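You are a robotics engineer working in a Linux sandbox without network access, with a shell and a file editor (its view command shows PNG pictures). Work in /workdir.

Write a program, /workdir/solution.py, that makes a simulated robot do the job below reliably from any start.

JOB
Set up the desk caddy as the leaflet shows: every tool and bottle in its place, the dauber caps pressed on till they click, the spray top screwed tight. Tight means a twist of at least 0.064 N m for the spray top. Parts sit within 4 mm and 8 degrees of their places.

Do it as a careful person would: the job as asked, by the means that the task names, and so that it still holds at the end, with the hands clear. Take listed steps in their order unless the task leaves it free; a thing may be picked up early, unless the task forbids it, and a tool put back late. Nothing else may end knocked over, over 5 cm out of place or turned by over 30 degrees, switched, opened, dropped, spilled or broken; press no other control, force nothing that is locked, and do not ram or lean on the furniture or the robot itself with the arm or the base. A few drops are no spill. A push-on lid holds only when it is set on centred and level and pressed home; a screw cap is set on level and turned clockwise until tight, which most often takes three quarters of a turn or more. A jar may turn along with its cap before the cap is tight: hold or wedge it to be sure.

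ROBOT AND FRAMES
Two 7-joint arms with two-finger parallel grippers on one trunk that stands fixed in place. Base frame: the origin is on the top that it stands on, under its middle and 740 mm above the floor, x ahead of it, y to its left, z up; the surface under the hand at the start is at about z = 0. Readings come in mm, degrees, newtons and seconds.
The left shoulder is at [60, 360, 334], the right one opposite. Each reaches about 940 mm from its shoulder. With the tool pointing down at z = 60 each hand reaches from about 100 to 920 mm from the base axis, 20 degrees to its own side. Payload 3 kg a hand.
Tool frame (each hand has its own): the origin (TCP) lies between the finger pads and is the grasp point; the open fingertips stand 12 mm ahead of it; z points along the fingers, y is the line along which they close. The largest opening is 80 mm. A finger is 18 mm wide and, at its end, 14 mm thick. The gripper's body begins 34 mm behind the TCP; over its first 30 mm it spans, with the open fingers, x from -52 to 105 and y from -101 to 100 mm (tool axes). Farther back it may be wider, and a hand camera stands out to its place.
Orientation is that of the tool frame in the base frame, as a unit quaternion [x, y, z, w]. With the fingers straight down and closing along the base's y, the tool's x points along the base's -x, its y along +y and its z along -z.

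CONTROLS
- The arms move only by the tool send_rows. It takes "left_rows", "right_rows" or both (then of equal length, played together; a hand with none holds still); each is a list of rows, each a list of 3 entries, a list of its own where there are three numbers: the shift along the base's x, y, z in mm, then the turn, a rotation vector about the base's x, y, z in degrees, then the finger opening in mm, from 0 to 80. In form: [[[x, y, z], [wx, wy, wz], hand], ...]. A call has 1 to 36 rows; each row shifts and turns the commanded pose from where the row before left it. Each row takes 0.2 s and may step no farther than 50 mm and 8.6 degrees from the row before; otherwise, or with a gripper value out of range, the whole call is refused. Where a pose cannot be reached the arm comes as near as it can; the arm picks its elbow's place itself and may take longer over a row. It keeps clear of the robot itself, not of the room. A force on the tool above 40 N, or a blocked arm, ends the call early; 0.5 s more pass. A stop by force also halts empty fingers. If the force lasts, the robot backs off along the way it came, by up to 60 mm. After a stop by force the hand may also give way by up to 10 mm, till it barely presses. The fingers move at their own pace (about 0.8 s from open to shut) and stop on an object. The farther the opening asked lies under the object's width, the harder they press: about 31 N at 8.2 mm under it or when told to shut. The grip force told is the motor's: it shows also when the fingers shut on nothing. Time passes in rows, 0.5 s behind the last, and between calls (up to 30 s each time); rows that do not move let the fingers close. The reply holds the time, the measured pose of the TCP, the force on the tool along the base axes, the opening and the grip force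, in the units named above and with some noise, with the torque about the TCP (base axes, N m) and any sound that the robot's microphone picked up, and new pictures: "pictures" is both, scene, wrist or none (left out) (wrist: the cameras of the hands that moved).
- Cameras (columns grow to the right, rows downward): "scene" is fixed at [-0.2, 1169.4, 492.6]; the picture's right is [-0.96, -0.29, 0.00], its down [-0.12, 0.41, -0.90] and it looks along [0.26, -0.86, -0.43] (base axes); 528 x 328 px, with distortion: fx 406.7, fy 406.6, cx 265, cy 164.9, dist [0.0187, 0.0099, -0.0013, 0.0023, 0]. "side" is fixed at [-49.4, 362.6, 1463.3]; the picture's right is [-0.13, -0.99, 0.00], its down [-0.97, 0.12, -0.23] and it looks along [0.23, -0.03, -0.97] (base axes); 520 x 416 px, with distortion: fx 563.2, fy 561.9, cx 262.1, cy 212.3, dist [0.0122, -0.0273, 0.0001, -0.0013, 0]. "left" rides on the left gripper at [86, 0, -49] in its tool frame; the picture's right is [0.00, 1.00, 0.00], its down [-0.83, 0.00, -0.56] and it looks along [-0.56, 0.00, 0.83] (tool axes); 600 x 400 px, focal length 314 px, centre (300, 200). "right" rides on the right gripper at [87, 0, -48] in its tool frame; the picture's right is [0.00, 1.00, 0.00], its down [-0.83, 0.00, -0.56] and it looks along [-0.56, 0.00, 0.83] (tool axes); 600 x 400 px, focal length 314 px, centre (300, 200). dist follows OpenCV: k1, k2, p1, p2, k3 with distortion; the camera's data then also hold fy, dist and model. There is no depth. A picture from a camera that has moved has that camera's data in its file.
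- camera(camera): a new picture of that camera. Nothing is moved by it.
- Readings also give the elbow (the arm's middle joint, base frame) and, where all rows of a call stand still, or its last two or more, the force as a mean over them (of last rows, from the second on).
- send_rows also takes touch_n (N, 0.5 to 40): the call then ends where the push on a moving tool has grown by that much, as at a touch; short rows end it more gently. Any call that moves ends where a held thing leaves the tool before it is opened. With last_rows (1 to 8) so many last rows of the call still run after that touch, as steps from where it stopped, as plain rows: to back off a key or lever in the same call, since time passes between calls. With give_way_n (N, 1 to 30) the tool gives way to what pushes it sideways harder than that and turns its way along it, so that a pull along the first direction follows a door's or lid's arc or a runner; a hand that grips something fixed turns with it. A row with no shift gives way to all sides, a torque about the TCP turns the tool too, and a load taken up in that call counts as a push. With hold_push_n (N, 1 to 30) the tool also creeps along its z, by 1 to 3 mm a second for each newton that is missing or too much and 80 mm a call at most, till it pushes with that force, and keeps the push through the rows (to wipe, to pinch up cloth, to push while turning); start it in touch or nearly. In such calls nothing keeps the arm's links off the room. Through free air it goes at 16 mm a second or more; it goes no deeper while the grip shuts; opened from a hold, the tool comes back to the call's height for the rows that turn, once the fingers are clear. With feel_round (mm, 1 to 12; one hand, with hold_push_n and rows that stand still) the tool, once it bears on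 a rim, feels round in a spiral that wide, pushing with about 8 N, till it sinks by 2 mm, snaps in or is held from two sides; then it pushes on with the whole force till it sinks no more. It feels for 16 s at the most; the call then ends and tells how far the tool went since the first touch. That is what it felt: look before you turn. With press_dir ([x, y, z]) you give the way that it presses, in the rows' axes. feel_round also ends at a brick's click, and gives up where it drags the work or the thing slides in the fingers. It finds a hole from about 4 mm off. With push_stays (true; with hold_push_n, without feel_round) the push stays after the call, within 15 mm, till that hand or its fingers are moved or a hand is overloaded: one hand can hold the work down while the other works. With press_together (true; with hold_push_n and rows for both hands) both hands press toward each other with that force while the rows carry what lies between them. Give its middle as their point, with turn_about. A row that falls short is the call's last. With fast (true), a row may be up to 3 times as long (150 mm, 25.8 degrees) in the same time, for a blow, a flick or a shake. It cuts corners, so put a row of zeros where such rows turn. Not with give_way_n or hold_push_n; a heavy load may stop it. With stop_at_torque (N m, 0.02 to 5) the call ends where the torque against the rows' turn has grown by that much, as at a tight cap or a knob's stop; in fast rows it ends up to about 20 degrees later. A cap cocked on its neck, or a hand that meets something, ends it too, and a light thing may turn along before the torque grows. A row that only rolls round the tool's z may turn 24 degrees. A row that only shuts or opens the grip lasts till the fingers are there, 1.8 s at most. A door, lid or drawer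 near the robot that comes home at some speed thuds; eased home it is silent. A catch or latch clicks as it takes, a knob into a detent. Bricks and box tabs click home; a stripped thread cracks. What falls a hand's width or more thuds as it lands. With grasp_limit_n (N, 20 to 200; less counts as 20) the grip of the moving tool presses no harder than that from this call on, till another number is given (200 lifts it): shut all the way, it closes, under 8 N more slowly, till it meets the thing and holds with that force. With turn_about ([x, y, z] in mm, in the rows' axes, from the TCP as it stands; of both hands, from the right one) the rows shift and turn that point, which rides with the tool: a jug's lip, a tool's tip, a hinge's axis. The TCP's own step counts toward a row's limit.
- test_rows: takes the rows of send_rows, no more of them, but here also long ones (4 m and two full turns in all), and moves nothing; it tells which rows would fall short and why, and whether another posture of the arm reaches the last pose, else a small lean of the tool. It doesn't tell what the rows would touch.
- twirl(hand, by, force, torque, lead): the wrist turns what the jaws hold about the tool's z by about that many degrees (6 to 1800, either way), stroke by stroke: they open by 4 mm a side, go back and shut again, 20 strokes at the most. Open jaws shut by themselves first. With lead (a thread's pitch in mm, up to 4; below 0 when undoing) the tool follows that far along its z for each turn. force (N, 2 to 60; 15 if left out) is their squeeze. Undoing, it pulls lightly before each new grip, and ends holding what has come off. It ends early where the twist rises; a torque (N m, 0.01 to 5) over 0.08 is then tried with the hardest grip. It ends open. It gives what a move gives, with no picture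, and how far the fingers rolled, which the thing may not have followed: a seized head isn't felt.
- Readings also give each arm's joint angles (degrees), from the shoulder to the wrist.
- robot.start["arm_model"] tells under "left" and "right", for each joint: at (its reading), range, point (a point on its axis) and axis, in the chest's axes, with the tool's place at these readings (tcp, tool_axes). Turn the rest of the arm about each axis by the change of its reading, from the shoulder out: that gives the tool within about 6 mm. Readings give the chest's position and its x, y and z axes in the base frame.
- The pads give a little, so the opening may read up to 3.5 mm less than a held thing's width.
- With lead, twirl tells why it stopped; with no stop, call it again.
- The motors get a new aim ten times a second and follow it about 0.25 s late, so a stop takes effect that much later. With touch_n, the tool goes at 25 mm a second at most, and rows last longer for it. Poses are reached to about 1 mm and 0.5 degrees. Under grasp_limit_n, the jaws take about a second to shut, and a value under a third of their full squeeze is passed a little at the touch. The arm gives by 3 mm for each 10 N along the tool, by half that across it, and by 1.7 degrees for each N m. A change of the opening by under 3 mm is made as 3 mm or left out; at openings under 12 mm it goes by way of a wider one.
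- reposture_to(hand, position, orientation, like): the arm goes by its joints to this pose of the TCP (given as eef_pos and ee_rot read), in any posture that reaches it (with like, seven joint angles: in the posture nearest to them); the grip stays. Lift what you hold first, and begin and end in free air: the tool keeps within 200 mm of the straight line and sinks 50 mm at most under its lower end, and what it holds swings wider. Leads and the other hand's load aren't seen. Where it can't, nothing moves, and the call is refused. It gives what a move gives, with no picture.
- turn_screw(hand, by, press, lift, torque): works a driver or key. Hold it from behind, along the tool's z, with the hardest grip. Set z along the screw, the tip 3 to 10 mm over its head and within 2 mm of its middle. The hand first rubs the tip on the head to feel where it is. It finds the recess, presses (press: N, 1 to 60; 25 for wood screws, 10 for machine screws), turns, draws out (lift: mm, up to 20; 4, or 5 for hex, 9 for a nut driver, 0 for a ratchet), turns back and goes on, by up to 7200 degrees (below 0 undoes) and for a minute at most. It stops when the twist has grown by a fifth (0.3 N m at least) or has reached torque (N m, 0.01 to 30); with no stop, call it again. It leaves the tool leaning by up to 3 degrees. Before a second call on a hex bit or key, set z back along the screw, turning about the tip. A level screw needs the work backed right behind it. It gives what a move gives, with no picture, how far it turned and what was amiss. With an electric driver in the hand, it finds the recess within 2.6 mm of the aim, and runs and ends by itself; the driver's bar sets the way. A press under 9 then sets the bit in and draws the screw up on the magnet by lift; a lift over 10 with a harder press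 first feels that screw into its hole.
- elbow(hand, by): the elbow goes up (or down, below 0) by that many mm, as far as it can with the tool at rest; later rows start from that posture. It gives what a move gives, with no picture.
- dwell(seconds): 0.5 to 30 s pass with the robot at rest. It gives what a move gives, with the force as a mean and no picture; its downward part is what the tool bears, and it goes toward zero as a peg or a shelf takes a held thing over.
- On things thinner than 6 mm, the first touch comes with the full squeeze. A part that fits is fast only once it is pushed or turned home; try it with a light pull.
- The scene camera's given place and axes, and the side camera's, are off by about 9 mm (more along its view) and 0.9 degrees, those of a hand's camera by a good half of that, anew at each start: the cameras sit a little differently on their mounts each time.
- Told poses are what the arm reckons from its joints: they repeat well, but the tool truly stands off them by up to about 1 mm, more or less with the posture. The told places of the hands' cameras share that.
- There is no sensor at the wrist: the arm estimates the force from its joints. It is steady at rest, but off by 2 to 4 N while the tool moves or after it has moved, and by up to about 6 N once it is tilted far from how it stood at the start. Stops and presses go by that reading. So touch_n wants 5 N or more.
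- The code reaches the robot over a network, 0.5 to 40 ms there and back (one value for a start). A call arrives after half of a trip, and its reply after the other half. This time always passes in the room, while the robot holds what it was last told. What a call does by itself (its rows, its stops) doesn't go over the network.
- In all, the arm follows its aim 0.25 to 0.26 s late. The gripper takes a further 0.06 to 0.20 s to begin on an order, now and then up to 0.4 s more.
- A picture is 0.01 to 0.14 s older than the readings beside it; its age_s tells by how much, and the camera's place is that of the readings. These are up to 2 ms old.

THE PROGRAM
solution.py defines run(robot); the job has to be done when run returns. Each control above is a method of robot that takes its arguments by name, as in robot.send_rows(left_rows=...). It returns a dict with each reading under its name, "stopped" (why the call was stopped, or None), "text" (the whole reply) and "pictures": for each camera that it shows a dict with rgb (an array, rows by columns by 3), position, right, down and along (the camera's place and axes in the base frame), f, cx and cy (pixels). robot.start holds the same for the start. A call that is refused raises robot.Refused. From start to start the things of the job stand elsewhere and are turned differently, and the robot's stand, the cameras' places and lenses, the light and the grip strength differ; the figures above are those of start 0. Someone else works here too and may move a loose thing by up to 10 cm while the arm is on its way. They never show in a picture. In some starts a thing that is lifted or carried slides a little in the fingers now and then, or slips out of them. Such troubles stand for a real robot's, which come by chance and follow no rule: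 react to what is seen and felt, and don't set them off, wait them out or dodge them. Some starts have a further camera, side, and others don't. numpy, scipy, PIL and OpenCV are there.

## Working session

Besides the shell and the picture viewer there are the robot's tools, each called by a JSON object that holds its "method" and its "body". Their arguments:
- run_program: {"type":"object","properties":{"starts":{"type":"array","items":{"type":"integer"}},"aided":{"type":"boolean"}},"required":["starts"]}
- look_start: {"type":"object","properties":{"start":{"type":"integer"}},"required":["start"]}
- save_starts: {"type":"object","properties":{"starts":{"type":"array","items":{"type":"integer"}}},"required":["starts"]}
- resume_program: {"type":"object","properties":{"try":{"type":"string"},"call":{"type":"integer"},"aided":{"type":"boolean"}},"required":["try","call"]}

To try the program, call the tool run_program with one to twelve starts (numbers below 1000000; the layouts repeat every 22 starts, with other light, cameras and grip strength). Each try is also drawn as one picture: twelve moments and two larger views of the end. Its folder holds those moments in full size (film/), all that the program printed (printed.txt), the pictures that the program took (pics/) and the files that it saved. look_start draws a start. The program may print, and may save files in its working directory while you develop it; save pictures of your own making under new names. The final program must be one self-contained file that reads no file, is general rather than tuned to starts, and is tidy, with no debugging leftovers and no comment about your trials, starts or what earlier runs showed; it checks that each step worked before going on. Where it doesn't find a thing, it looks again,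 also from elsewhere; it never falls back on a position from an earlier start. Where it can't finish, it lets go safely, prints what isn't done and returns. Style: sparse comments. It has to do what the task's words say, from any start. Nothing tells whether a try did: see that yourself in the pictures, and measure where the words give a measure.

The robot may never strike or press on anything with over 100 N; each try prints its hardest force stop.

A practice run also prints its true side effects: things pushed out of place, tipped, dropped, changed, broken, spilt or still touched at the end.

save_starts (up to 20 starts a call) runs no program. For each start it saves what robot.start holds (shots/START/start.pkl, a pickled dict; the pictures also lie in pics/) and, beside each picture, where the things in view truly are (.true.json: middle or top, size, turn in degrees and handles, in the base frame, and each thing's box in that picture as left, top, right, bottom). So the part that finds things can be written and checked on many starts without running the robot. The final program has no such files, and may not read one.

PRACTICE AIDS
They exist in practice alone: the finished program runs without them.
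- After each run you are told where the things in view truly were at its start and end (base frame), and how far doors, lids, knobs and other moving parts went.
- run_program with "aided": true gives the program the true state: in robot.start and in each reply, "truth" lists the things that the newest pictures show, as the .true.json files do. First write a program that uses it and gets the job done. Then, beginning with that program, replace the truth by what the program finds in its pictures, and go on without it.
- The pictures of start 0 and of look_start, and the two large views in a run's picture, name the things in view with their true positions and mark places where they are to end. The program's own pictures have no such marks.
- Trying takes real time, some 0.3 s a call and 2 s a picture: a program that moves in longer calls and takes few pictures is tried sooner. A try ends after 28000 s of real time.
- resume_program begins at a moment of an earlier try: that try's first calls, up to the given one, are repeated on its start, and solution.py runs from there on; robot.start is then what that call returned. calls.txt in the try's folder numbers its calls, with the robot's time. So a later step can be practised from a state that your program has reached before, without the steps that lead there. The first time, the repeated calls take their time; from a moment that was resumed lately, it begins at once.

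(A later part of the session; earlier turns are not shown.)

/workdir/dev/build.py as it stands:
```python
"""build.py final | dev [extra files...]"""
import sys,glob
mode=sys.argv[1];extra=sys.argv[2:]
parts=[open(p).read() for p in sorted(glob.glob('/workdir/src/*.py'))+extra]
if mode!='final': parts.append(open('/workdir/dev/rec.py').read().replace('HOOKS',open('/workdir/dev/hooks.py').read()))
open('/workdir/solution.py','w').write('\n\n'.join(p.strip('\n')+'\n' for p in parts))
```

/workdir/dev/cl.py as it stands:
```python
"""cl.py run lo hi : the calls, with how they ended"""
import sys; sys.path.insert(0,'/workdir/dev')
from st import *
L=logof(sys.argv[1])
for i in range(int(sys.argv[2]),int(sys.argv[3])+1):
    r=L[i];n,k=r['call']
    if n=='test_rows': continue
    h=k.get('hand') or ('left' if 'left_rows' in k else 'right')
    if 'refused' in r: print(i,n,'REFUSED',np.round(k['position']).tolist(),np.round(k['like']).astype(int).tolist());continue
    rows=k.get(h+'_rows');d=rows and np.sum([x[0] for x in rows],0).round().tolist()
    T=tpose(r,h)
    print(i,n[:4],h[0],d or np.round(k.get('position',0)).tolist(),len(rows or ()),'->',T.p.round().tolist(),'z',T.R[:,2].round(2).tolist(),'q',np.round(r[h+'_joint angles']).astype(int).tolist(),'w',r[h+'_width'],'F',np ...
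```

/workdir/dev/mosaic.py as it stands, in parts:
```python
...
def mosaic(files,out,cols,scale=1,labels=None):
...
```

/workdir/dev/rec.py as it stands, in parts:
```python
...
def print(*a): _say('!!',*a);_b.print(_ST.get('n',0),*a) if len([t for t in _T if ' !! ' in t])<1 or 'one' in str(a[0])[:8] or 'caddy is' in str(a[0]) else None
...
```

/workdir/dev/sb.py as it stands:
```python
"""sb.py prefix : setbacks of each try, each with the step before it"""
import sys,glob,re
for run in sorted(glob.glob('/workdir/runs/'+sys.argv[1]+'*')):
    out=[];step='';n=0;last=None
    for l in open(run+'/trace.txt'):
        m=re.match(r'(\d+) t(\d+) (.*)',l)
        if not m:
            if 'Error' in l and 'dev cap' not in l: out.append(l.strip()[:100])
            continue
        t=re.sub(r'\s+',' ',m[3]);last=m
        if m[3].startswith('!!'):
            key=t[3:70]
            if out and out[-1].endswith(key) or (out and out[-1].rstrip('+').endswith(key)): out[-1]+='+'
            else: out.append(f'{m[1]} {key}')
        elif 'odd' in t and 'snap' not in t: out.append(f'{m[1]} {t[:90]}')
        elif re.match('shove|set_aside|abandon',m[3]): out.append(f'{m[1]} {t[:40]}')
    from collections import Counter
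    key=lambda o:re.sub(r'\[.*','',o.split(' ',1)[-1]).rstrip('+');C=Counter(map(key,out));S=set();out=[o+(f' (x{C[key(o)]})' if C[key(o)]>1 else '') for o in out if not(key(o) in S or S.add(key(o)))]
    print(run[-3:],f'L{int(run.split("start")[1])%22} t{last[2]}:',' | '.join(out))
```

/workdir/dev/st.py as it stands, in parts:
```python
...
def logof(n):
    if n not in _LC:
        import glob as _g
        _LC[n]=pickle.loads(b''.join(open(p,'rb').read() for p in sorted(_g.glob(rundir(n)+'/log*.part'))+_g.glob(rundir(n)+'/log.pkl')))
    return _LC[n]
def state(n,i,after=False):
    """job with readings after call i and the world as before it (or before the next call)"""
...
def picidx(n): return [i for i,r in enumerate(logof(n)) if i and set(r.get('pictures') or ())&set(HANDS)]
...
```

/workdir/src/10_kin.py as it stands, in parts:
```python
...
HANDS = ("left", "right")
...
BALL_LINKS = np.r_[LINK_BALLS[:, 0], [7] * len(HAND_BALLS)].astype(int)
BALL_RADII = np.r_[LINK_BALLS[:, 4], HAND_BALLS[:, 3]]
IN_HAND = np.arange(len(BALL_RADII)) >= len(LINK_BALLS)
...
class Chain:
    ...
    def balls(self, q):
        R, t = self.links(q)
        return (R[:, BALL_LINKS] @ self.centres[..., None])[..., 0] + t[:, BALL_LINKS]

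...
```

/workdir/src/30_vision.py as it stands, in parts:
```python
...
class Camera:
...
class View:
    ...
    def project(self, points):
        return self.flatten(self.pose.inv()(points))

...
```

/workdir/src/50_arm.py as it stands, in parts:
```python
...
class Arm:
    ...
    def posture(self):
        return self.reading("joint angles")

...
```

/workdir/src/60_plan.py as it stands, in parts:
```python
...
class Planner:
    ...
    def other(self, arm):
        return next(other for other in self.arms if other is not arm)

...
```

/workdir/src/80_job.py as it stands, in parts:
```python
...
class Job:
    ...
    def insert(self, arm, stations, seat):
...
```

```bash
cd /workdir && export OMP_NUM_THREADS=1 && grep -h "leant" runs/0[34]*/trace.txt /dev/null -H | cut -c1-150; python dev/cl.py 043_start387 663 668 | cut -c1-330; python - <<'EOF'
import sys; sys.path.insert(0,'/workdir/dev')
from st import *
L=logof('044_start399');print(L[832]['text'][-300:]);print(L[833]['text'][850:1400]);print(list(L[831]['pictures']))
EOF
ls runs/044_start399/film; python dev/sv.py 2 1.3 044_start399:831-831 044_start399:843-849
```

```text
runs/034_start287/trace.txt:1043 t1958   odd {'the left forearm leant on something, up to 9 N': ''}
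runs/034_start287/trace.txt:1044 t1960   odd {'the left forearm leant on something, up to 15 N': ''}
runs/043_start384/trace.txt:796 t1435   odd {'the left wrist leant on something, up to 75 N': '', 'hardest press of base, trunk or arm so far': '75 N'
runs/043_start384/trace.txt:798 t1437   odd {'the left wrist leant on something, up to 25 N': '', 'hardest press of base, trunk or arm so far': '75 N'
runs/043_start384/trace.txt:799 t1438   odd {'the left wrist leant on something, up to 38 N': '', 'hardest press of base, trunk or arm so far': '75 N'
runs/044_start399/trace.txt:833 t1371   odd {'the left forearm leant on something, up to 30 N': ''}
663 repo l [339.0, 321.0, 102.0] 0 -> [339.0, 321.0, 102.0] z [-0.14, 0.56, -0.82] q [-13, -2, 33, 163, -38, 48, 15] w 28.1 F [1, 0, 0] 
664 repo l [318.0, 290.0, 64.0] 0 -> [319.0, 290.0, 64.0] z [-0.05, 0.46, -0.89] q [-24, 3, 45, 166, -50, 36, 5] w 28.1 F [2, 1, 0] 
665 reposture_to REFUSED [277.0, 241.0, 43.0] [-34, 9, 55, 170, -62, 24, -3]
667 send l [-41.0, -49.0, -21.0] 4 -> [311.0, 283.0, 61.0] z [-0.04, 0.43, -0.9] q [-24, 3, 45, 167, -50, 33, 3] w 32.0 F [1, -1, 0] stopped in row 2 (left hand): the arm was blocked (arm near the robot's body); the commanded pose is now the m
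668 send l [0.0, 0.0, 20.0] 2 -> [311.0, 283.0, 81.0] z [-0.04, 0.42, -0.91] q [-21, -5, 46, 170, -35, 32, -8] w 32.0 F [2, 0, -1] 
every row is in reach
(left hand): the arm was blocked (forearm on something outside); the commanded pose is now the measured one
['left']
00_0s.png
01_36s.png
02_94s.png
03_166s.png
04_244s.png
05_340s.png
06_538s.png
07_740s.png
08_911s.png
09_1067s.png
10_1314s.png
11_1516s.png
```

View /workdir/view/a.png

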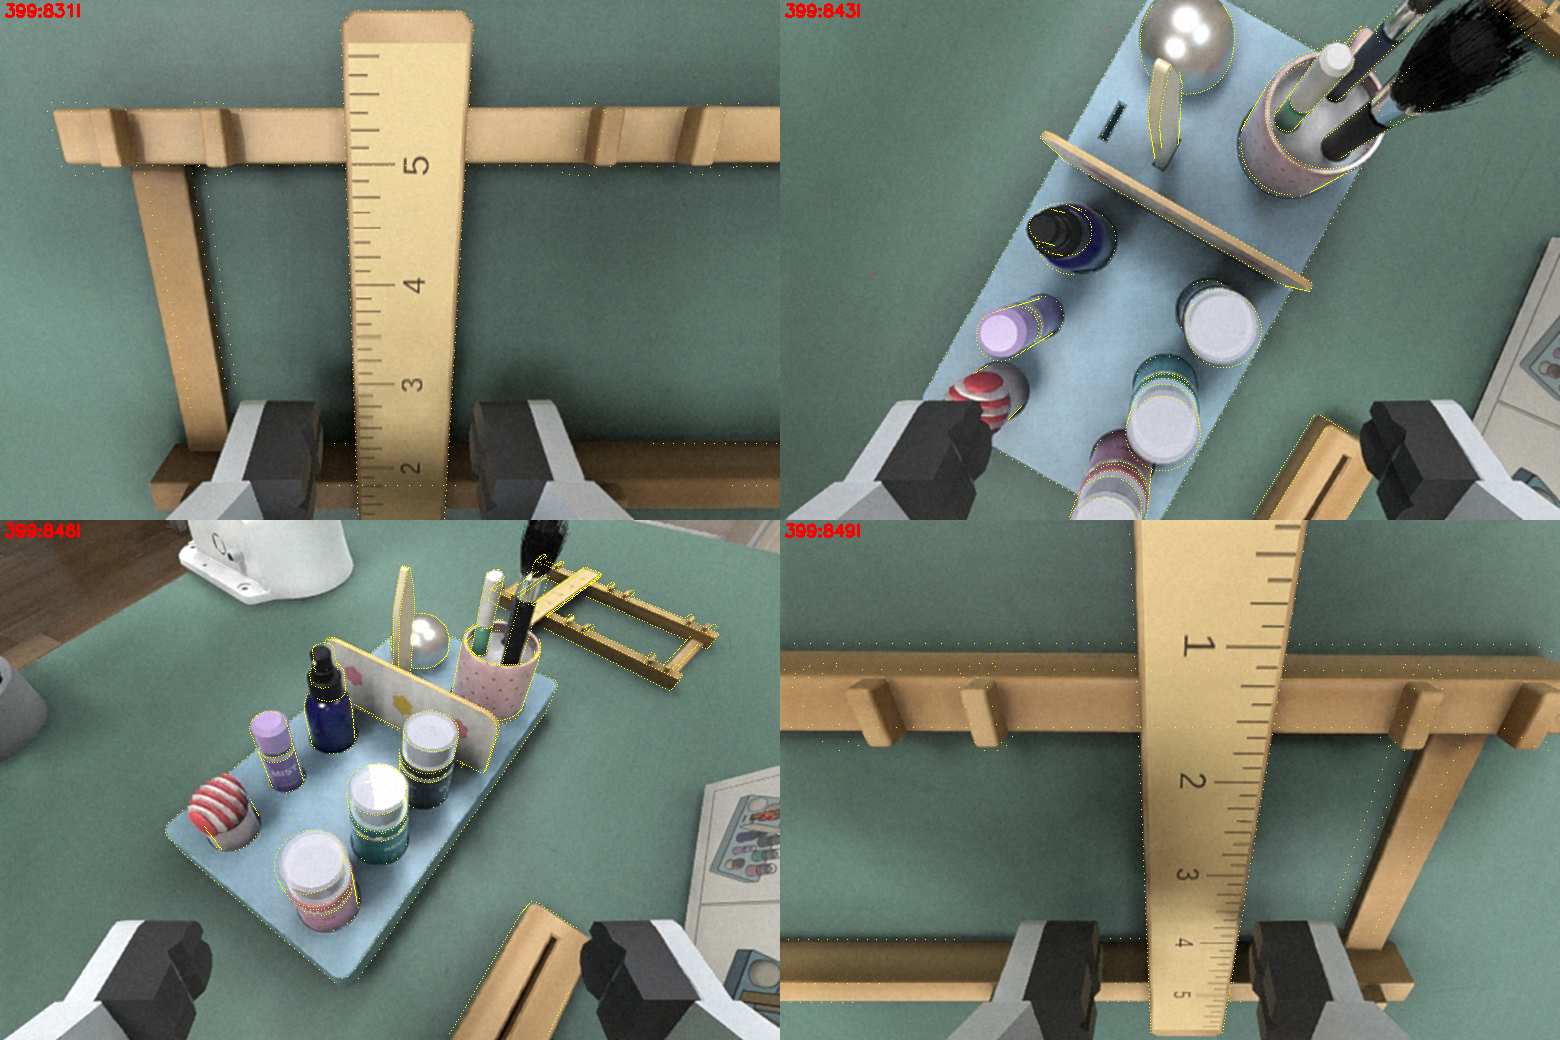

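```bash
cd /workdir/dev && export OMP_NUM_THREADS=1 && cat > t_f2.py <<'EOF'
from st import *
ims=[];lab=[]
def drawballs(j,v,arms,sc):
    im=cv2.resize(v.rgb[...,::-1],None,fx=sc,fy=sc,interpolation=cv2.INTER_CUBIC)
    for a in arms:
        b=a.chain.balls(a.posture[None])[0];uv,d=v.project(b)
        for k in np.flatnonzero((BALL_LINKS>=4)&~IN_HAND&(d>60)):
            cv2.circle(im,tuple(((uv[k]+.5)*sc).astype(int).tolist()),int(BALL_RADII[k]*v.f/d[k]*sc),(0,0,255) if BALL_LINKS[k]==5 else (255,128,0),1)
    return im
n='044_start399';L=logof(n);j=state(n,0) if 0 else None
r=_R=type('R',(),{'start':L[0],'Refused':Exception})();j=Job(r)
for c in ('scene','side'):
    if c in L[0]['pictures']:
        p=L[0]['pictures'][c];v=View({**p,'rgb':cv2.imdecode(p['rgb'],1)},Camera());ims.append(cv2.resize(drawballs(j,v,j.arms,2),(780,520)));lab.append(c)
cand=[]
for i in picidx(n):
    if i<300: continue
    pic=[(h,p) for h,p in L[i]['pictures'].items() if h in HANDS][0];o='left' if pic[0]=='right' else 'right'
    a=next(x for x in j.arms if x.name==o);b=a.chain.balls(np.array(L[i][o+'_joint angles'])[None])[0][19]-pic[1]['position']
    z=b@pic[1]['along']
    if z>150 and abs(b@pic[1]['right'])<.8*z and abs(b@pic[1]['down'])<.55*z and z<650: cand.append(i)
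print(cand)
for i in cand[::max(1,len(cand)//2)][:2]:
    k=state(n,i);ims.append(drawballs(k,k.view,[k.planner.other(k.arm)],1.3));lab.append(str(i))
mosaic(ims,'/workdir/view/a.png',2,1,lab)
EOF
python t_f2.py
```

```text
[]
```

View /workdir/view/a.png

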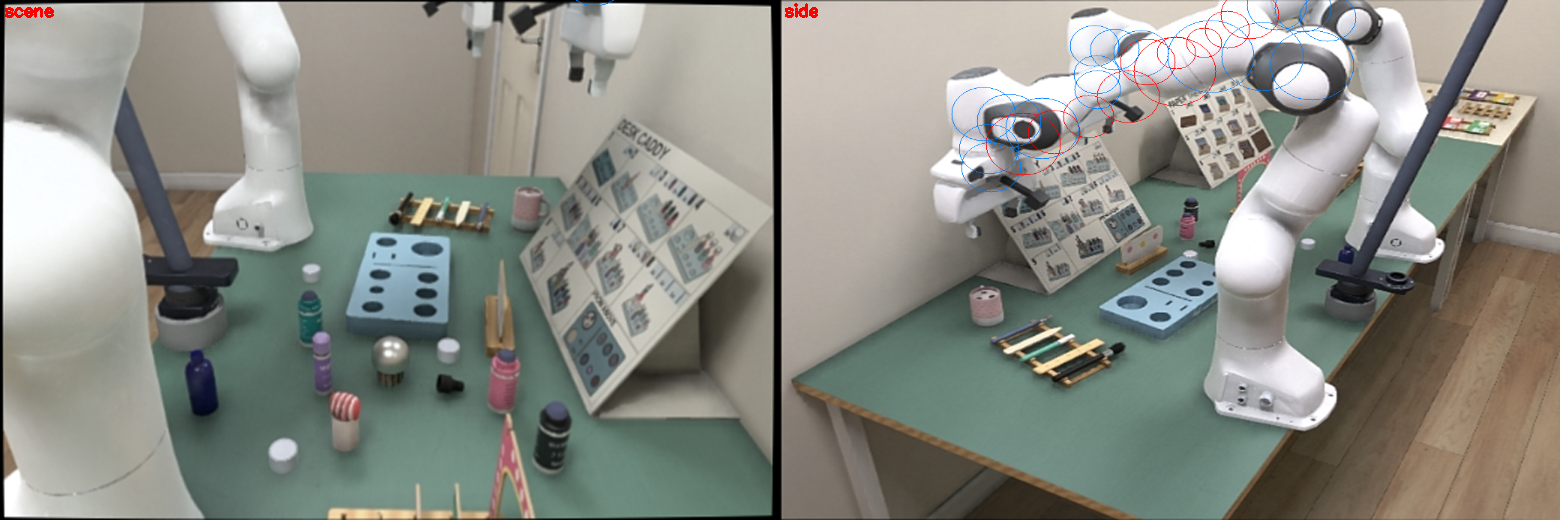

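```bash
cd /workdir && wc -l src/*.py && python dev/build.py dev && python -c "import solution" && ls
```

```text
   208 src/10_kin.py
   277 src/20_shapes.py
   317 src/30_vision.py
   250 src/40_world.py
   277 src/50_arm.py
   430 src/60_plan.py
   213 src/70_pilot.py
   273 src/75_lookout.py
   430 src/80_job.py
  2675 total
__pycache__
dev
pics
runs
shots
solution.py
src
start0
view
```

```bash
cd /workdir && python dev/sb.py 044
```

```text
396 L0 t2071: 68 set_aside second cap | 80 abandon second cap | 206  odd {'heard': 'thud'} | 206 first cap: it slipped out of the right hand | 217 first cap: it isn't where it was+ | 991 ruler: the right hand finds no way there++ | 1212 The caddy is set up.
397 L1 t1763: 68 set_aside first cap | 68 first cap: the left hand finds no way there | 81 abandon first cap | 224 first cap: it won't go in | 922 ruler: it has shifted in the fingers | 1032 The caddy is set up.
399 L3 t1516: 182 first cap: it won't go in | 350 spray top: it slipped out of the left hand | 833  odd {'the left forearm leant on something, up to 30 N': ''} | 833 ruler: the left hand met something | 917 The caddy is set up.
400 L4 t1602: 65 set_aside third cap | 65 set_aside mister | 91 set_aside spray top | 91 set_aside dome brush | 1004 The caddy is set up.
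401 L5 t1560: 66 set_aside spray top | 73 abandon spray top | 922 ruler: it won't go in | 967 The caddy is set up.
402 L6 t1536: 231 third cap: it won't go in | 315 scrubber: it isn't where it was | 883 The caddy is set up.
403 L7 t1778: 264 third cap: it isn't where it was | 306 third cap: it won't go in | 909 ruler: it has shifted in the fingers | 938 ruler: it won't go in+ | 1048 The caddy is set up.
406 L10 t1932: 317 spray top: it isn't where it was | 709 cup: the cup is nowhere to be seen+ | 1157 The caddy is set up.
410 L14 t1952: 68 set_aside spray top | 79 spray top: it isn't where it was | 90 abandon spray top | 156 divider: the caddy doesn't look as it should | 175 divider: there is nowhere to put it++++++ | 175 abandon divider | 290 first cap: it won't go in | 348 second cap: it won't go in | 1056  odd {'right hand out of reach, approached as far as the arm can': 'row 17 (row 17: the ar | 1057  odd {'right hand out of reach, approached as far as the arm can': 'row 18 (row 18: joint  | 1089 divider: no hand gets at it+ | 1129 Not done: divider
412 L16 t1439: 190 first cap: it isn't where it was | 285 third cap: it won't go in | 837 The caddy is set up.
416 L20 t1372: 413 spray top: the right hand met something | 860 The caddy is set up.
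417 L21 t1500: 275  odd {'left hand out of reach, approached as far as the arm can': 'row 7 (row 7: the arm w | 275 third cap: the left hand falls short | 374 scrubber: it isn't where it was | 892 The caddy is set up.
```

```bash
cd /workdir && cat src/80_job.py | head -230
```

```text
# ---------------------------------------------------------------- the job

PITCH, TIGHT, NOTCH = 3.0, 0.085, 15
PECKS = [(0, 0), (1.7, 0), (-1.7, 0), (0, 2), (0, -2), (3.4, 0), (-3.4, 0), (0, 4), (0, -4)]


class Job:
    def __init__(self, robot):
        readings = dict(robot.start)
        self.arms = [Arm(name, robot, readings) for name in HANDS]
        self.world = World([arm.chain.shoulder for arm in self.arms])
        self.planner = Planner(self.world, self.arms)
        self.pilot = Pilot(self.planner)
        self.lookout = Lookout(self.pilot)
        self.things = [self.world[name] for name in SEATS]

    def holder(self, thing):
        return next((arm for arm in self.arms if arm.held is thing), None)

    def done(self, thing):
        return thing.seated and not thing.doubted and (thing.fast or thing.kind not in ("cap", "spray top"))

    def reach(self, thing, pick):
        """Grips a thing after a close look at it; gives the height from which the hand came down."""
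        arm, grip, planned = pick.arm, pick.grip, levelled(thing, thing.pose)
        hover = hover_over(thing, planned, grip)
        station = self.pilot.travel(arm, pick.stations, hover, grip.opening)
        hold, view = station.tool.inv() @ planned, arm.look()
        found = self.lookout.spot(thing, [view], around(thing.centre, 120))
        if found and thing.kind == "cap":
            thing.pose = by_mouth(thing.pose, view)
        goal = levelled(thing, thing.pose) @ hold.inv()
        self.lookout.audit(view)
        thing.doubted = not found or norm(goal.p - station.tool.p) > 12
        if norm(goal.p - station.tool.p) > 6 or norm(rotvec(goal.R @ station.tool.R.T)) > 8 or not (found and arm.can_glide(goal)):
            raise Setback("it isn't where it was")
        if arm.feel((goal.raised(hover - 2), 5), (goal, 5)) and arm.pose.p[2] > goal.p[2] + 2:
            self.planner.barred.append((arm, station.tool))
            raise Bump(arm)
        off = arm.pose.inv()(goal.p) * (1, 0, 1)
        arm.grasp(thing, hold.shifted(off), grip)
        return hover

    def take(self, thing, pick):
        arm, hover = pick.arm, self.reach(thing, pick)
        self.lookout.check_hold(arm, [arm.glide(arm.pose.raised(hover), mm=10, look=True)])

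    def shove(self, thing, arm, stations, shift):
        """Pushes a thing along the desk with the shut fingertips."""
        station = self.pilot.travel(arm, stations, 40, 0)
        self.planner.barred.append((arm, station.tool))
        if not arm.can_glide(station.tool, station.tool.shifted(0.7 * shift)):
            raise NoWay(f"the {arm.name} hand can't push it that way")
        arm.set_fingers(0)
        if not arm.feel((station.tool, 5)):
            arm.feel((station.tool.shifted(shift), 4), force=10)
        moved, back = (arm.pose.p - station.tool.p) * (1, 1, 0), arm.pose.shifted(-6 * unit(shift))
        self.world.lose(thing, thing.centre + moved)
        arm.glide(back, back.raised(40), mm=10)
        if norm(moved) < 15:
            raise Setback("it won't slide")

    def hand_over(self, giver, taken, stations):
        thing, taker, opening = giver.held, self.planner.other(giver), taken.opening + 12
        self.pilot.travel(giver, stations[:1])
        self.pilot.travel(taker, stations[1:], opening=opening, alone=False)
        giver.glide(backed(stations[0].tool, -MEETING_GAP))

        def seen_from(tool):
            return taker.glide(tool, look=True).without(*giver.screens(), edge=3)

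        try:
            views = [seen_from(stations[1].tool @ Pose((0, aside, 0))) for aside in (-35, 35)]
            self.lookout.check_hold(giver, views)
            goal = thing.pose @ taken.pose
            if not hands_fit(giver.grip(), taken, 7) or not taker.can_glide(stations[1].tool, backed(goal, 45), goal):
                raise Setback("the hands can't meet")
            taker.glide(stations[1].tool)
            views.append(seen_from(backed(goal, 45)))
            goal = fit(thing.shape, thing.pose, views, (1, 1, 1, 0.5, 0.5, 0.5), slack=1.5)[0] @ taken.pose
            if taker.feel((goal, 5)):
                raise Bump(taker)
            taker.grasp(thing, taken.pose.inv().shifted(taker.pose.inv()(goal.p) * (1, 0, 1)), taken)
        except Setback:
            self.planner.barred.append((taker, stations[1].tool))
            taker.set_fingers(opening)
            taker.glide(stations[1].tool)
            raise
        giver.let_go(giver.grip().opening + 10)
        giver.glide(stations[0].tool)
        taker.glide(backed(taker.pose, 50))

    def release(self, arm):
        """Lets go of what has been set down, and gives the view from above it."""
        thing, grip = arm.held, arm.grip()
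        arm.ease()
        arm.let_go(grip.opening)
        return arm.glide(arm.pose.raised(hover_over(thing, thing.pose, grip)), mm=15, look=True)

    def put_down(self, arm, stations, pose):
        thing = arm.held
        self.pilot.travel(arm, stations, 40)
        self.lookout.check_hold(arm, [arm.look()])
        lows = [(arm.pose @ hold)(thing.shape.corners)[:, 2].min() for hold in (arm.hold, arm.slid or arm.hold)]
        arm.feel((arm.pose.raised(5 - min(lows)), 4), (arm.pose.raised(-max(lows) - 5), 1.5), force=6)
        view = self.release(arm)
        near = thing.centre
        thing.pose = pose.shifted((near - pose(thing.shape.centre)) * (1, 1, 0))
        if not self.lookout.spot(thing, [view], around(near, 40)):
            self.world.lose(thing, near)

    def aim(self, arm, seat):
        """The tool's pose with the held thing in the seat, by a fresh look at both, and whether its own camera looked."""
        thing, place = arm.held, None
        plain = thing.kind not in (*TOOLS, "divider") and not arm.balks
        plain = plain and arm.sees(self.world.seat(thing, seat)(UP * seat.depth))
        for own in (True, False, True) if plain else (False, True):
            views = [arm.look()] if own else self.lookout.witness(arm)
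            if views:
                self.lookout.check_hold(arm, views, over_seat=True)
                place = None if plain and arm.slid else self.lookout.sight_seat(thing, seat, views)
            if place:
                break
            plain = False
        else:
            self.world[seat.host].doubted = self.world["caddy"].doubted = True
            raise Setback(f"the {seat.host} doesn't look as it should")
        if thing.shape.order:
            R = min(place.R @ spins_of(thing), key=lambda R: norm(rotvec(R @ thing.pose.R.T)))
        else:
            R = aligned(thing.pose.R[:, 2], UP) @ thing.pose.R
        return Pose(place.p, R) @ arm.hold.inv(), own

    def lower(self, arm, goal, depth):
        """Lowers the load gently past the rim and on till it stands; gives how far above its seat it ends."""
        legs = [(goal.raised(depth + up), mm) for up, mm in ((9, 4), (4, 2), (-4, 1))]
        if not arm.feel(*(leg for leg in legs if leg[0].p[2] < arm.pose.p[2] - 1), force=6):
            arm.feel(*[(goal.raised(4), 5)] * (depth > 14), (goal.raised(-5), 2))
        return arm.pose.p[2] - goal.p[2]

    def find_way_in(self, arm, goal, depth):
        """Lowers the load into its seat, feeling for the way where it meets a rim; tells whether it got there."""
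        kind = arm.held.kind
        slack = 0.4 * depth if kind in TOOLS else 4 if kind == "spray top" else 3
        above, would_drag = self.lower(arm, goal, depth), kind in ("spray top", *TOOLS)
        for x, y in PECKS if would_drag else ():
            if slack < above < depth + 5:
                aside = goal.shifted(rz(heading(goal.R[:, 1]) - 90) @ (x, y, 0))
                arm.glide(arm.pose.at_height(goal.p[2] + depth + 5), aside.raised(depth + 5), mm=6)
                above = self.lower(arm, aside, depth)
        if not would_drag and slack < above < depth + 5:
            arm.send(arm.still(10), hold_push_n=10, press_dir=[0, 0, -1], feel_round=4)
            arm.feel((arm.pose.at_height(goal.p[2] - 5), 3))
        return abs(arm.pose.p[2] - goal.p[2]) < slack

    def insert(self, arm, stations, seat):
        thing, depth = arm.held, seat.depth
        station = self.pilot.travel(arm, stations, depth + HOVER)
        for _ in range(3):
            goal, own = self.aim(arm, seat)
            if norm(goal.p - station.tool.p) > 10 or norm(rotvec(goal.R @ station.tool.R.T)) > 6:
                raise Setback("it has shifted in the fingers")
            above = goal.raised(depth + 12)
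            if not own or (norm((above.p - arm.pose.p)[:2]) < 3 and norm(rotvec(goal.R @ arm.pose.R.T)) < 1.5):
                break
            arm.glide(above, mm=10)
        if not self.find_way_in(arm, goal, depth):
            arm.ease()
            arm.glide(arm.pose.at_height(max(arm.pose.p[2] + 10, goal.p[2] + depth + HOVER)), mm=10)
            raise Setback("it won't go in")
        if thing.kind == "spray top":
            return self.screw(arm)
        view = self.release(arm)
        thing.pose, thing.host, thing.fast = self.world.seat(thing, seat), self.world[seat.host], "snap" in arm.heard
        seen = thing.kind in TOOLS or self.lookout.sight(thing, [view], LIKELY)
        thing.doubted = thing.kind == "cup" or arm.balks > 0 or not seen

    def put_back(self, arm):
        """Returns the divider, which can't be taken up from the bare desk, to its holder."""
        divider, stations = arm.held, []
        if self.world["holder"].pose is not None:
            pose, relief = self.world.seat(divider, HOLDER_SEAT), self.world.relief(divider)
            stations = self.planner.stations_for(arm, divider, pose, arm.grip(), relief, HOLDER_SEAT.depth + HOVER)
        if not stations:
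            raise Setback("there is nowhere to put it")
        self.insert(arm, stations, HOLDER_SEAT)

    def press(self, cap):
        """Pushes a cap home with the shut fingertips."""
        top = cap.pose(UP * cap.shape.height)
        options = [(stations[0].cost + 3 * arm.parked, arm, stations) for arm in self.arms
                   if (stations := self.planner.press_points(arm, top))]
        if not options:
            raise Impasse("no hand gets at it")
        _, arm, stations = min(options, key=lambda option: option[0])
        station = self.pilot.travel(arm, stations, 10, 0)
        arm.set_fingers(0)
        arm.heard = ""
        arm.feel((station.tool.raised(-9), 2))
        for _ in range(14):
            if "snap" not in arm.heard:
                arm.bear(32)
        cap.fast, proud = "snap" in arm.heard, arm.pose.p[2] > station.tool.p[2]
        arm.ease()
        arm.glide(station.tool.raised(10), mm=10)
        if not cap.fast:
            cap.doubted, cap.host = True, None if proud else cap.host
            raise Setback("it didn't click")

    def screw(self, arm):
        """Turns the top on its neck till it is tight, pushing on it so that the bottle stands fast."""
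        top, start, width = arm.held, arm.pose, arm.width
        axis, twists, before = Pose(top.pose.p), top.twists, len(top.twists)
        arm.held, top.host = None, self.world[SEATS[top.name].host]
        relief = self.world.relief(top, top.host)

        def rolled(angle, notches):
            sunk = np.diff(np.minimum(7, PITCH * NOTCH / 360 * np.array([before, notches])))
            return (axis @ Pose(R=rz(angle)) @ axis.inv() @ start).raised(-sunk[0])

        def free(sense):
            chain = arm.chain
            for angle in range(NOTCH, 121, NOTCH):
                tool, wrist = rolled(sense * angle, 99), arm.posture[6] - sense * angle * chain.axis[6, 2]
                room = self.planner.room(tool.p[None], tool.R[None], 30, relief)[0]
                if np.isinf(room) or not chain.low[6] + 2 < wrist < chain.high[6] - 2 or not arm.can_glide(tool):
                    return angle - NOTCH
            return 120

        def rise(count):
```

```bash
cd /workdir && cat src/80_job.py | tail -n +231
```

```text
            """How far the last twists lie over those of the first turn, when the thread was loose."""
            return np.mean(twists[-count:]) - np.mean(twists[:26]) if len(twists) > 40 else 0.0

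        fore = free(-1)
        back = min(free(1), 120 - fore) if fore < 120 else 0
        first, push = 0, 19
        while True:
            for _ in range(7):
                if arm.push < push - 4:
                    arm.bear(push + 4)
            for angle in range(first, -fore, -NOTCH):
                arm.bear(push, -NOTCH, turn_about=((axis.p - rolled(angle, 0).p) * (1, 1, 0)).tolist())
                twists.append(float(arm.reading("wrist_torque")[2]))
            top.fast = bool(max(rise(8) - 0.06, rise(16), rise(40) + 0.015) > TIGHT)
            if len(twists) > 55 and rise(8) < 0.11:
                push = min(push + 3, 28)
            arm.ease()
            arm.set_fingers(width + 8)
            if top.fast or len(twists) > before + 140 or fore + back == 0:
                break
            first, again = back, rolled(back, len(twists))
            arm.glide(arm.pose.towards(again, 0.1))
            arm.glide(again)
            arm.set_fingers(0)
            if abs(arm.width - width) > 3:
                top.doubted = True
                raise Setback("it isn't on its neck")
        top.pose = self.world.seat(top).raised(-6)
        view = arm.glide(arm.pose.raised(40), mm=15, look=True)
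        top.doubted = not self.lookout.sight(top, [view], LIKELY)
        if not top.fast:
            raise Impasse("it doesn't feel tight")

    def carry_on(self, arm, errand):
        """One step onward with what the hand holds."""
        grip = arm.grip()
        stations = errand.seatings(arm, grip)
        direct = stations[0].cost if stations and arm.balks < 3 else np.inf
        for cost, taken in islice(errand.passes(arm, grip), 12) if direct > PASS_COST + 3 else ():
            meeting = self.planner.meeting(arm, grip, taken, MEETING_GAP) if cost + 2 < direct else None
            if meeting:
                return self.hand_over(arm, taken, meeting)
        rest = errand.rest(arm, grip) if errand.resting_cost(grip) + 3 < direct else None
        if rest:
            return self.put_down(arm, *rest)
        if stations:
            return self.insert(arm, stations, SEATS[arm.held.name])
        if arm.held.kind == "divider":
            return self.put_back(arm)
        raise Setback("there is nowhere to put it")

    def blocker(self, thing):
        """A loose thing that is in the way of taking this one."""
        loose = [other for other in self.things if other is not thing and other.pose is not None and other.host is None
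                 and norm(other.centre - thing.centre) < 180]
        loose.sort(key=lambda other: norm(other.centre - thing.centre))
        for count in range(1, 4):
            for others in combinations(loose, count):
                if Errand(self.planner, thing, relief=self.world.relief(thing, *others)).reaching_cost(25) < 25:
                    return others[0]
        return None

    def step(self, thing, to_seat):
        """Does the next thing that this one needs."""
        needed = (self.world["caddy"], self.world[SEATS[thing.name].host], thing)
        for other in self.world.things.values():
            if other.doubted or (other.pose is None and other in needed):
                return self.lookout.seek(other)
        if thing.seated and thing.kind == "cap":
            return self.press(thing)
        errand = Errand(self.planner, thing, self.world.seat(thing) if to_seat else None)
        arm = self.holder(thing)
        if arm:
            return self.carry_on(arm, errand)
        pick = errand.pick(relays=not thing.seated)
        if pick.arm and thing.seated:
            self.reach(thing, pick)
            return self.screw(pick.arm)
        if pick.arm:
            return self.take(thing, pick)
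        if thing.seated:
            raise Impasse("no hand gets at it")
        blocker = self.blocker(thing)
        if blocker:
            return self.set_aside(blocker)
        pick = errand.pinch()
        if pick.arm:
            self.take(thing, pick)
            return self.abandon(pick.arm)
        shove = errand.shove()
        if not shove:
            raise Impasse("no hand gets at it")
        return self.shove(thing, *shove)

    def persist(self, thing, to_seat, finished):
        setbacks = 0
        for _ in range(40):
            if finished():
                return
            try:
                self.step(thing, to_seat)
            except Setback as setback:
                print(f"{thing.name}: {setback}")
                self.recover(setback)
                setbacks += 0.5 if isinstance(setback, NoWay) else 1
                if setbacks > 7 or isinstance(setback, Impasse):
                    break
        for arm in self.arms:
            if arm.held:
                self.abandon(arm)

    def set_aside(self, thing):
        place = thing.centre
        self.persist(thing, False, lambda: thing.pose is not None and not self.holder(thing) and norm(thing.centre - place) > 40)

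    def recover(self, setback):
        if isinstance(setback, Dropped):
            arm, thing = setback.arm, setback.arm.held
            self.world.lose(thing, arm.pose.p)
            arm.let_go(arm.opening + 20)
            arm.call("dwell", seconds=5)
        for thing in self.world.things.values() if isinstance(setback, Bump) else ():
            if thing.pose is not None and thing.host is None and thing.name != "leaflet" and not self.holder(thing):
                thing.doubted |= thing.name == "caddy" or bool(norm(thing.centre - setback.place) < 80 + thing.shape.reach)
        for arm in self.arms:
            arm.balks += not isinstance(setback, NoWay)
            if not arm.held and not arm.parked and arm.pose.p[2] < 120:
                with suppress(Setback):
                    if arm.opening == 0 and arm.width > 1:
                        arm.set_fingers(arm.width + 10)
                    arm.glide(arm.pose.raised(20), mm=10)

    def abandon(self, arm):
        """Sets down what can't be brought to its seat."""
        for _ in range(3):
            try:
                rest = arm.held and Errand(self.planner, arm.held).rest(arm, arm.grip())
                if rest:
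                    self.put_down(arm, *rest)
                elif arm.held and arm.held.kind == "divider":
                    self.put_back(arm)
            except Setback as setback:
                self.recover(setback)
        if arm.held:
            thing = arm.held
            with suppress(Setback):
                arm.feel((arm.pose.at_height(10), 5))
                self.release(arm)
            arm.held = None
            self.world.lose(thing, arm.pose.p)

    def clear_ways(self, first):
        """Moves aside what would be harder to reach once the things before it, from this one on, stand in the caddy."""
        start = self.things.index(first)
        for k, thing in list(enumerate(self.things))[start + 1:]:
            if thing.pose is not None and not thing.seated:
                now = Errand(self.planner, thing)
                later = Errand(self.planner, thing, relief=self.world.relief(thing, as_seated=self.things[start:k]))
                cost = later.reaching_cost(16)
                if cost > 16 and (min(now.reaching_cost(), now.pinch().cost) + 3 < cost
                                  or (start and np.isinf(cost) and self.blocker(thing))):
                    self.set_aside(thing)

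    def get_bearings(self):
        for scatter in (0, 40, 60):
            try:
                return self.lookout.take_stock(scatter)
            except Setback as setback:
                print(f"Looking round: {setback}")
        raise Impasse("the desk can't be made out")

    def work(self):
        self.get_bearings()
        for _ in range(3):
            for thing in self.things:
                host = self.world[SEATS[thing.name].host]
                if not self.done(thing) and (host.seated or host.name == "caddy"):
                    if thing in self.things[:2]:
                        self.clear_ways(thing)
                    self.planner.barred.clear()
                    self.persist(thing, True, lambda: self.done(thing))
            self.lookout.inspect()
            if all(map(self.done, self.things)):
                break

    def withdraw(self):
        for arm in self.arms:
            with suppress(Setback):
                self.pilot.park(arm)


def run(robot):
    job = Job(robot)
    try:
        job.work()
    except Setback as setback:
        print(f"Stopped: {setback}")
    job.withdraw()
    left = [thing.name for thing in job.things if not job.done(thing)]
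    print("Not done: " + ", ".join(left) if left else "The caddy is set up.")
```

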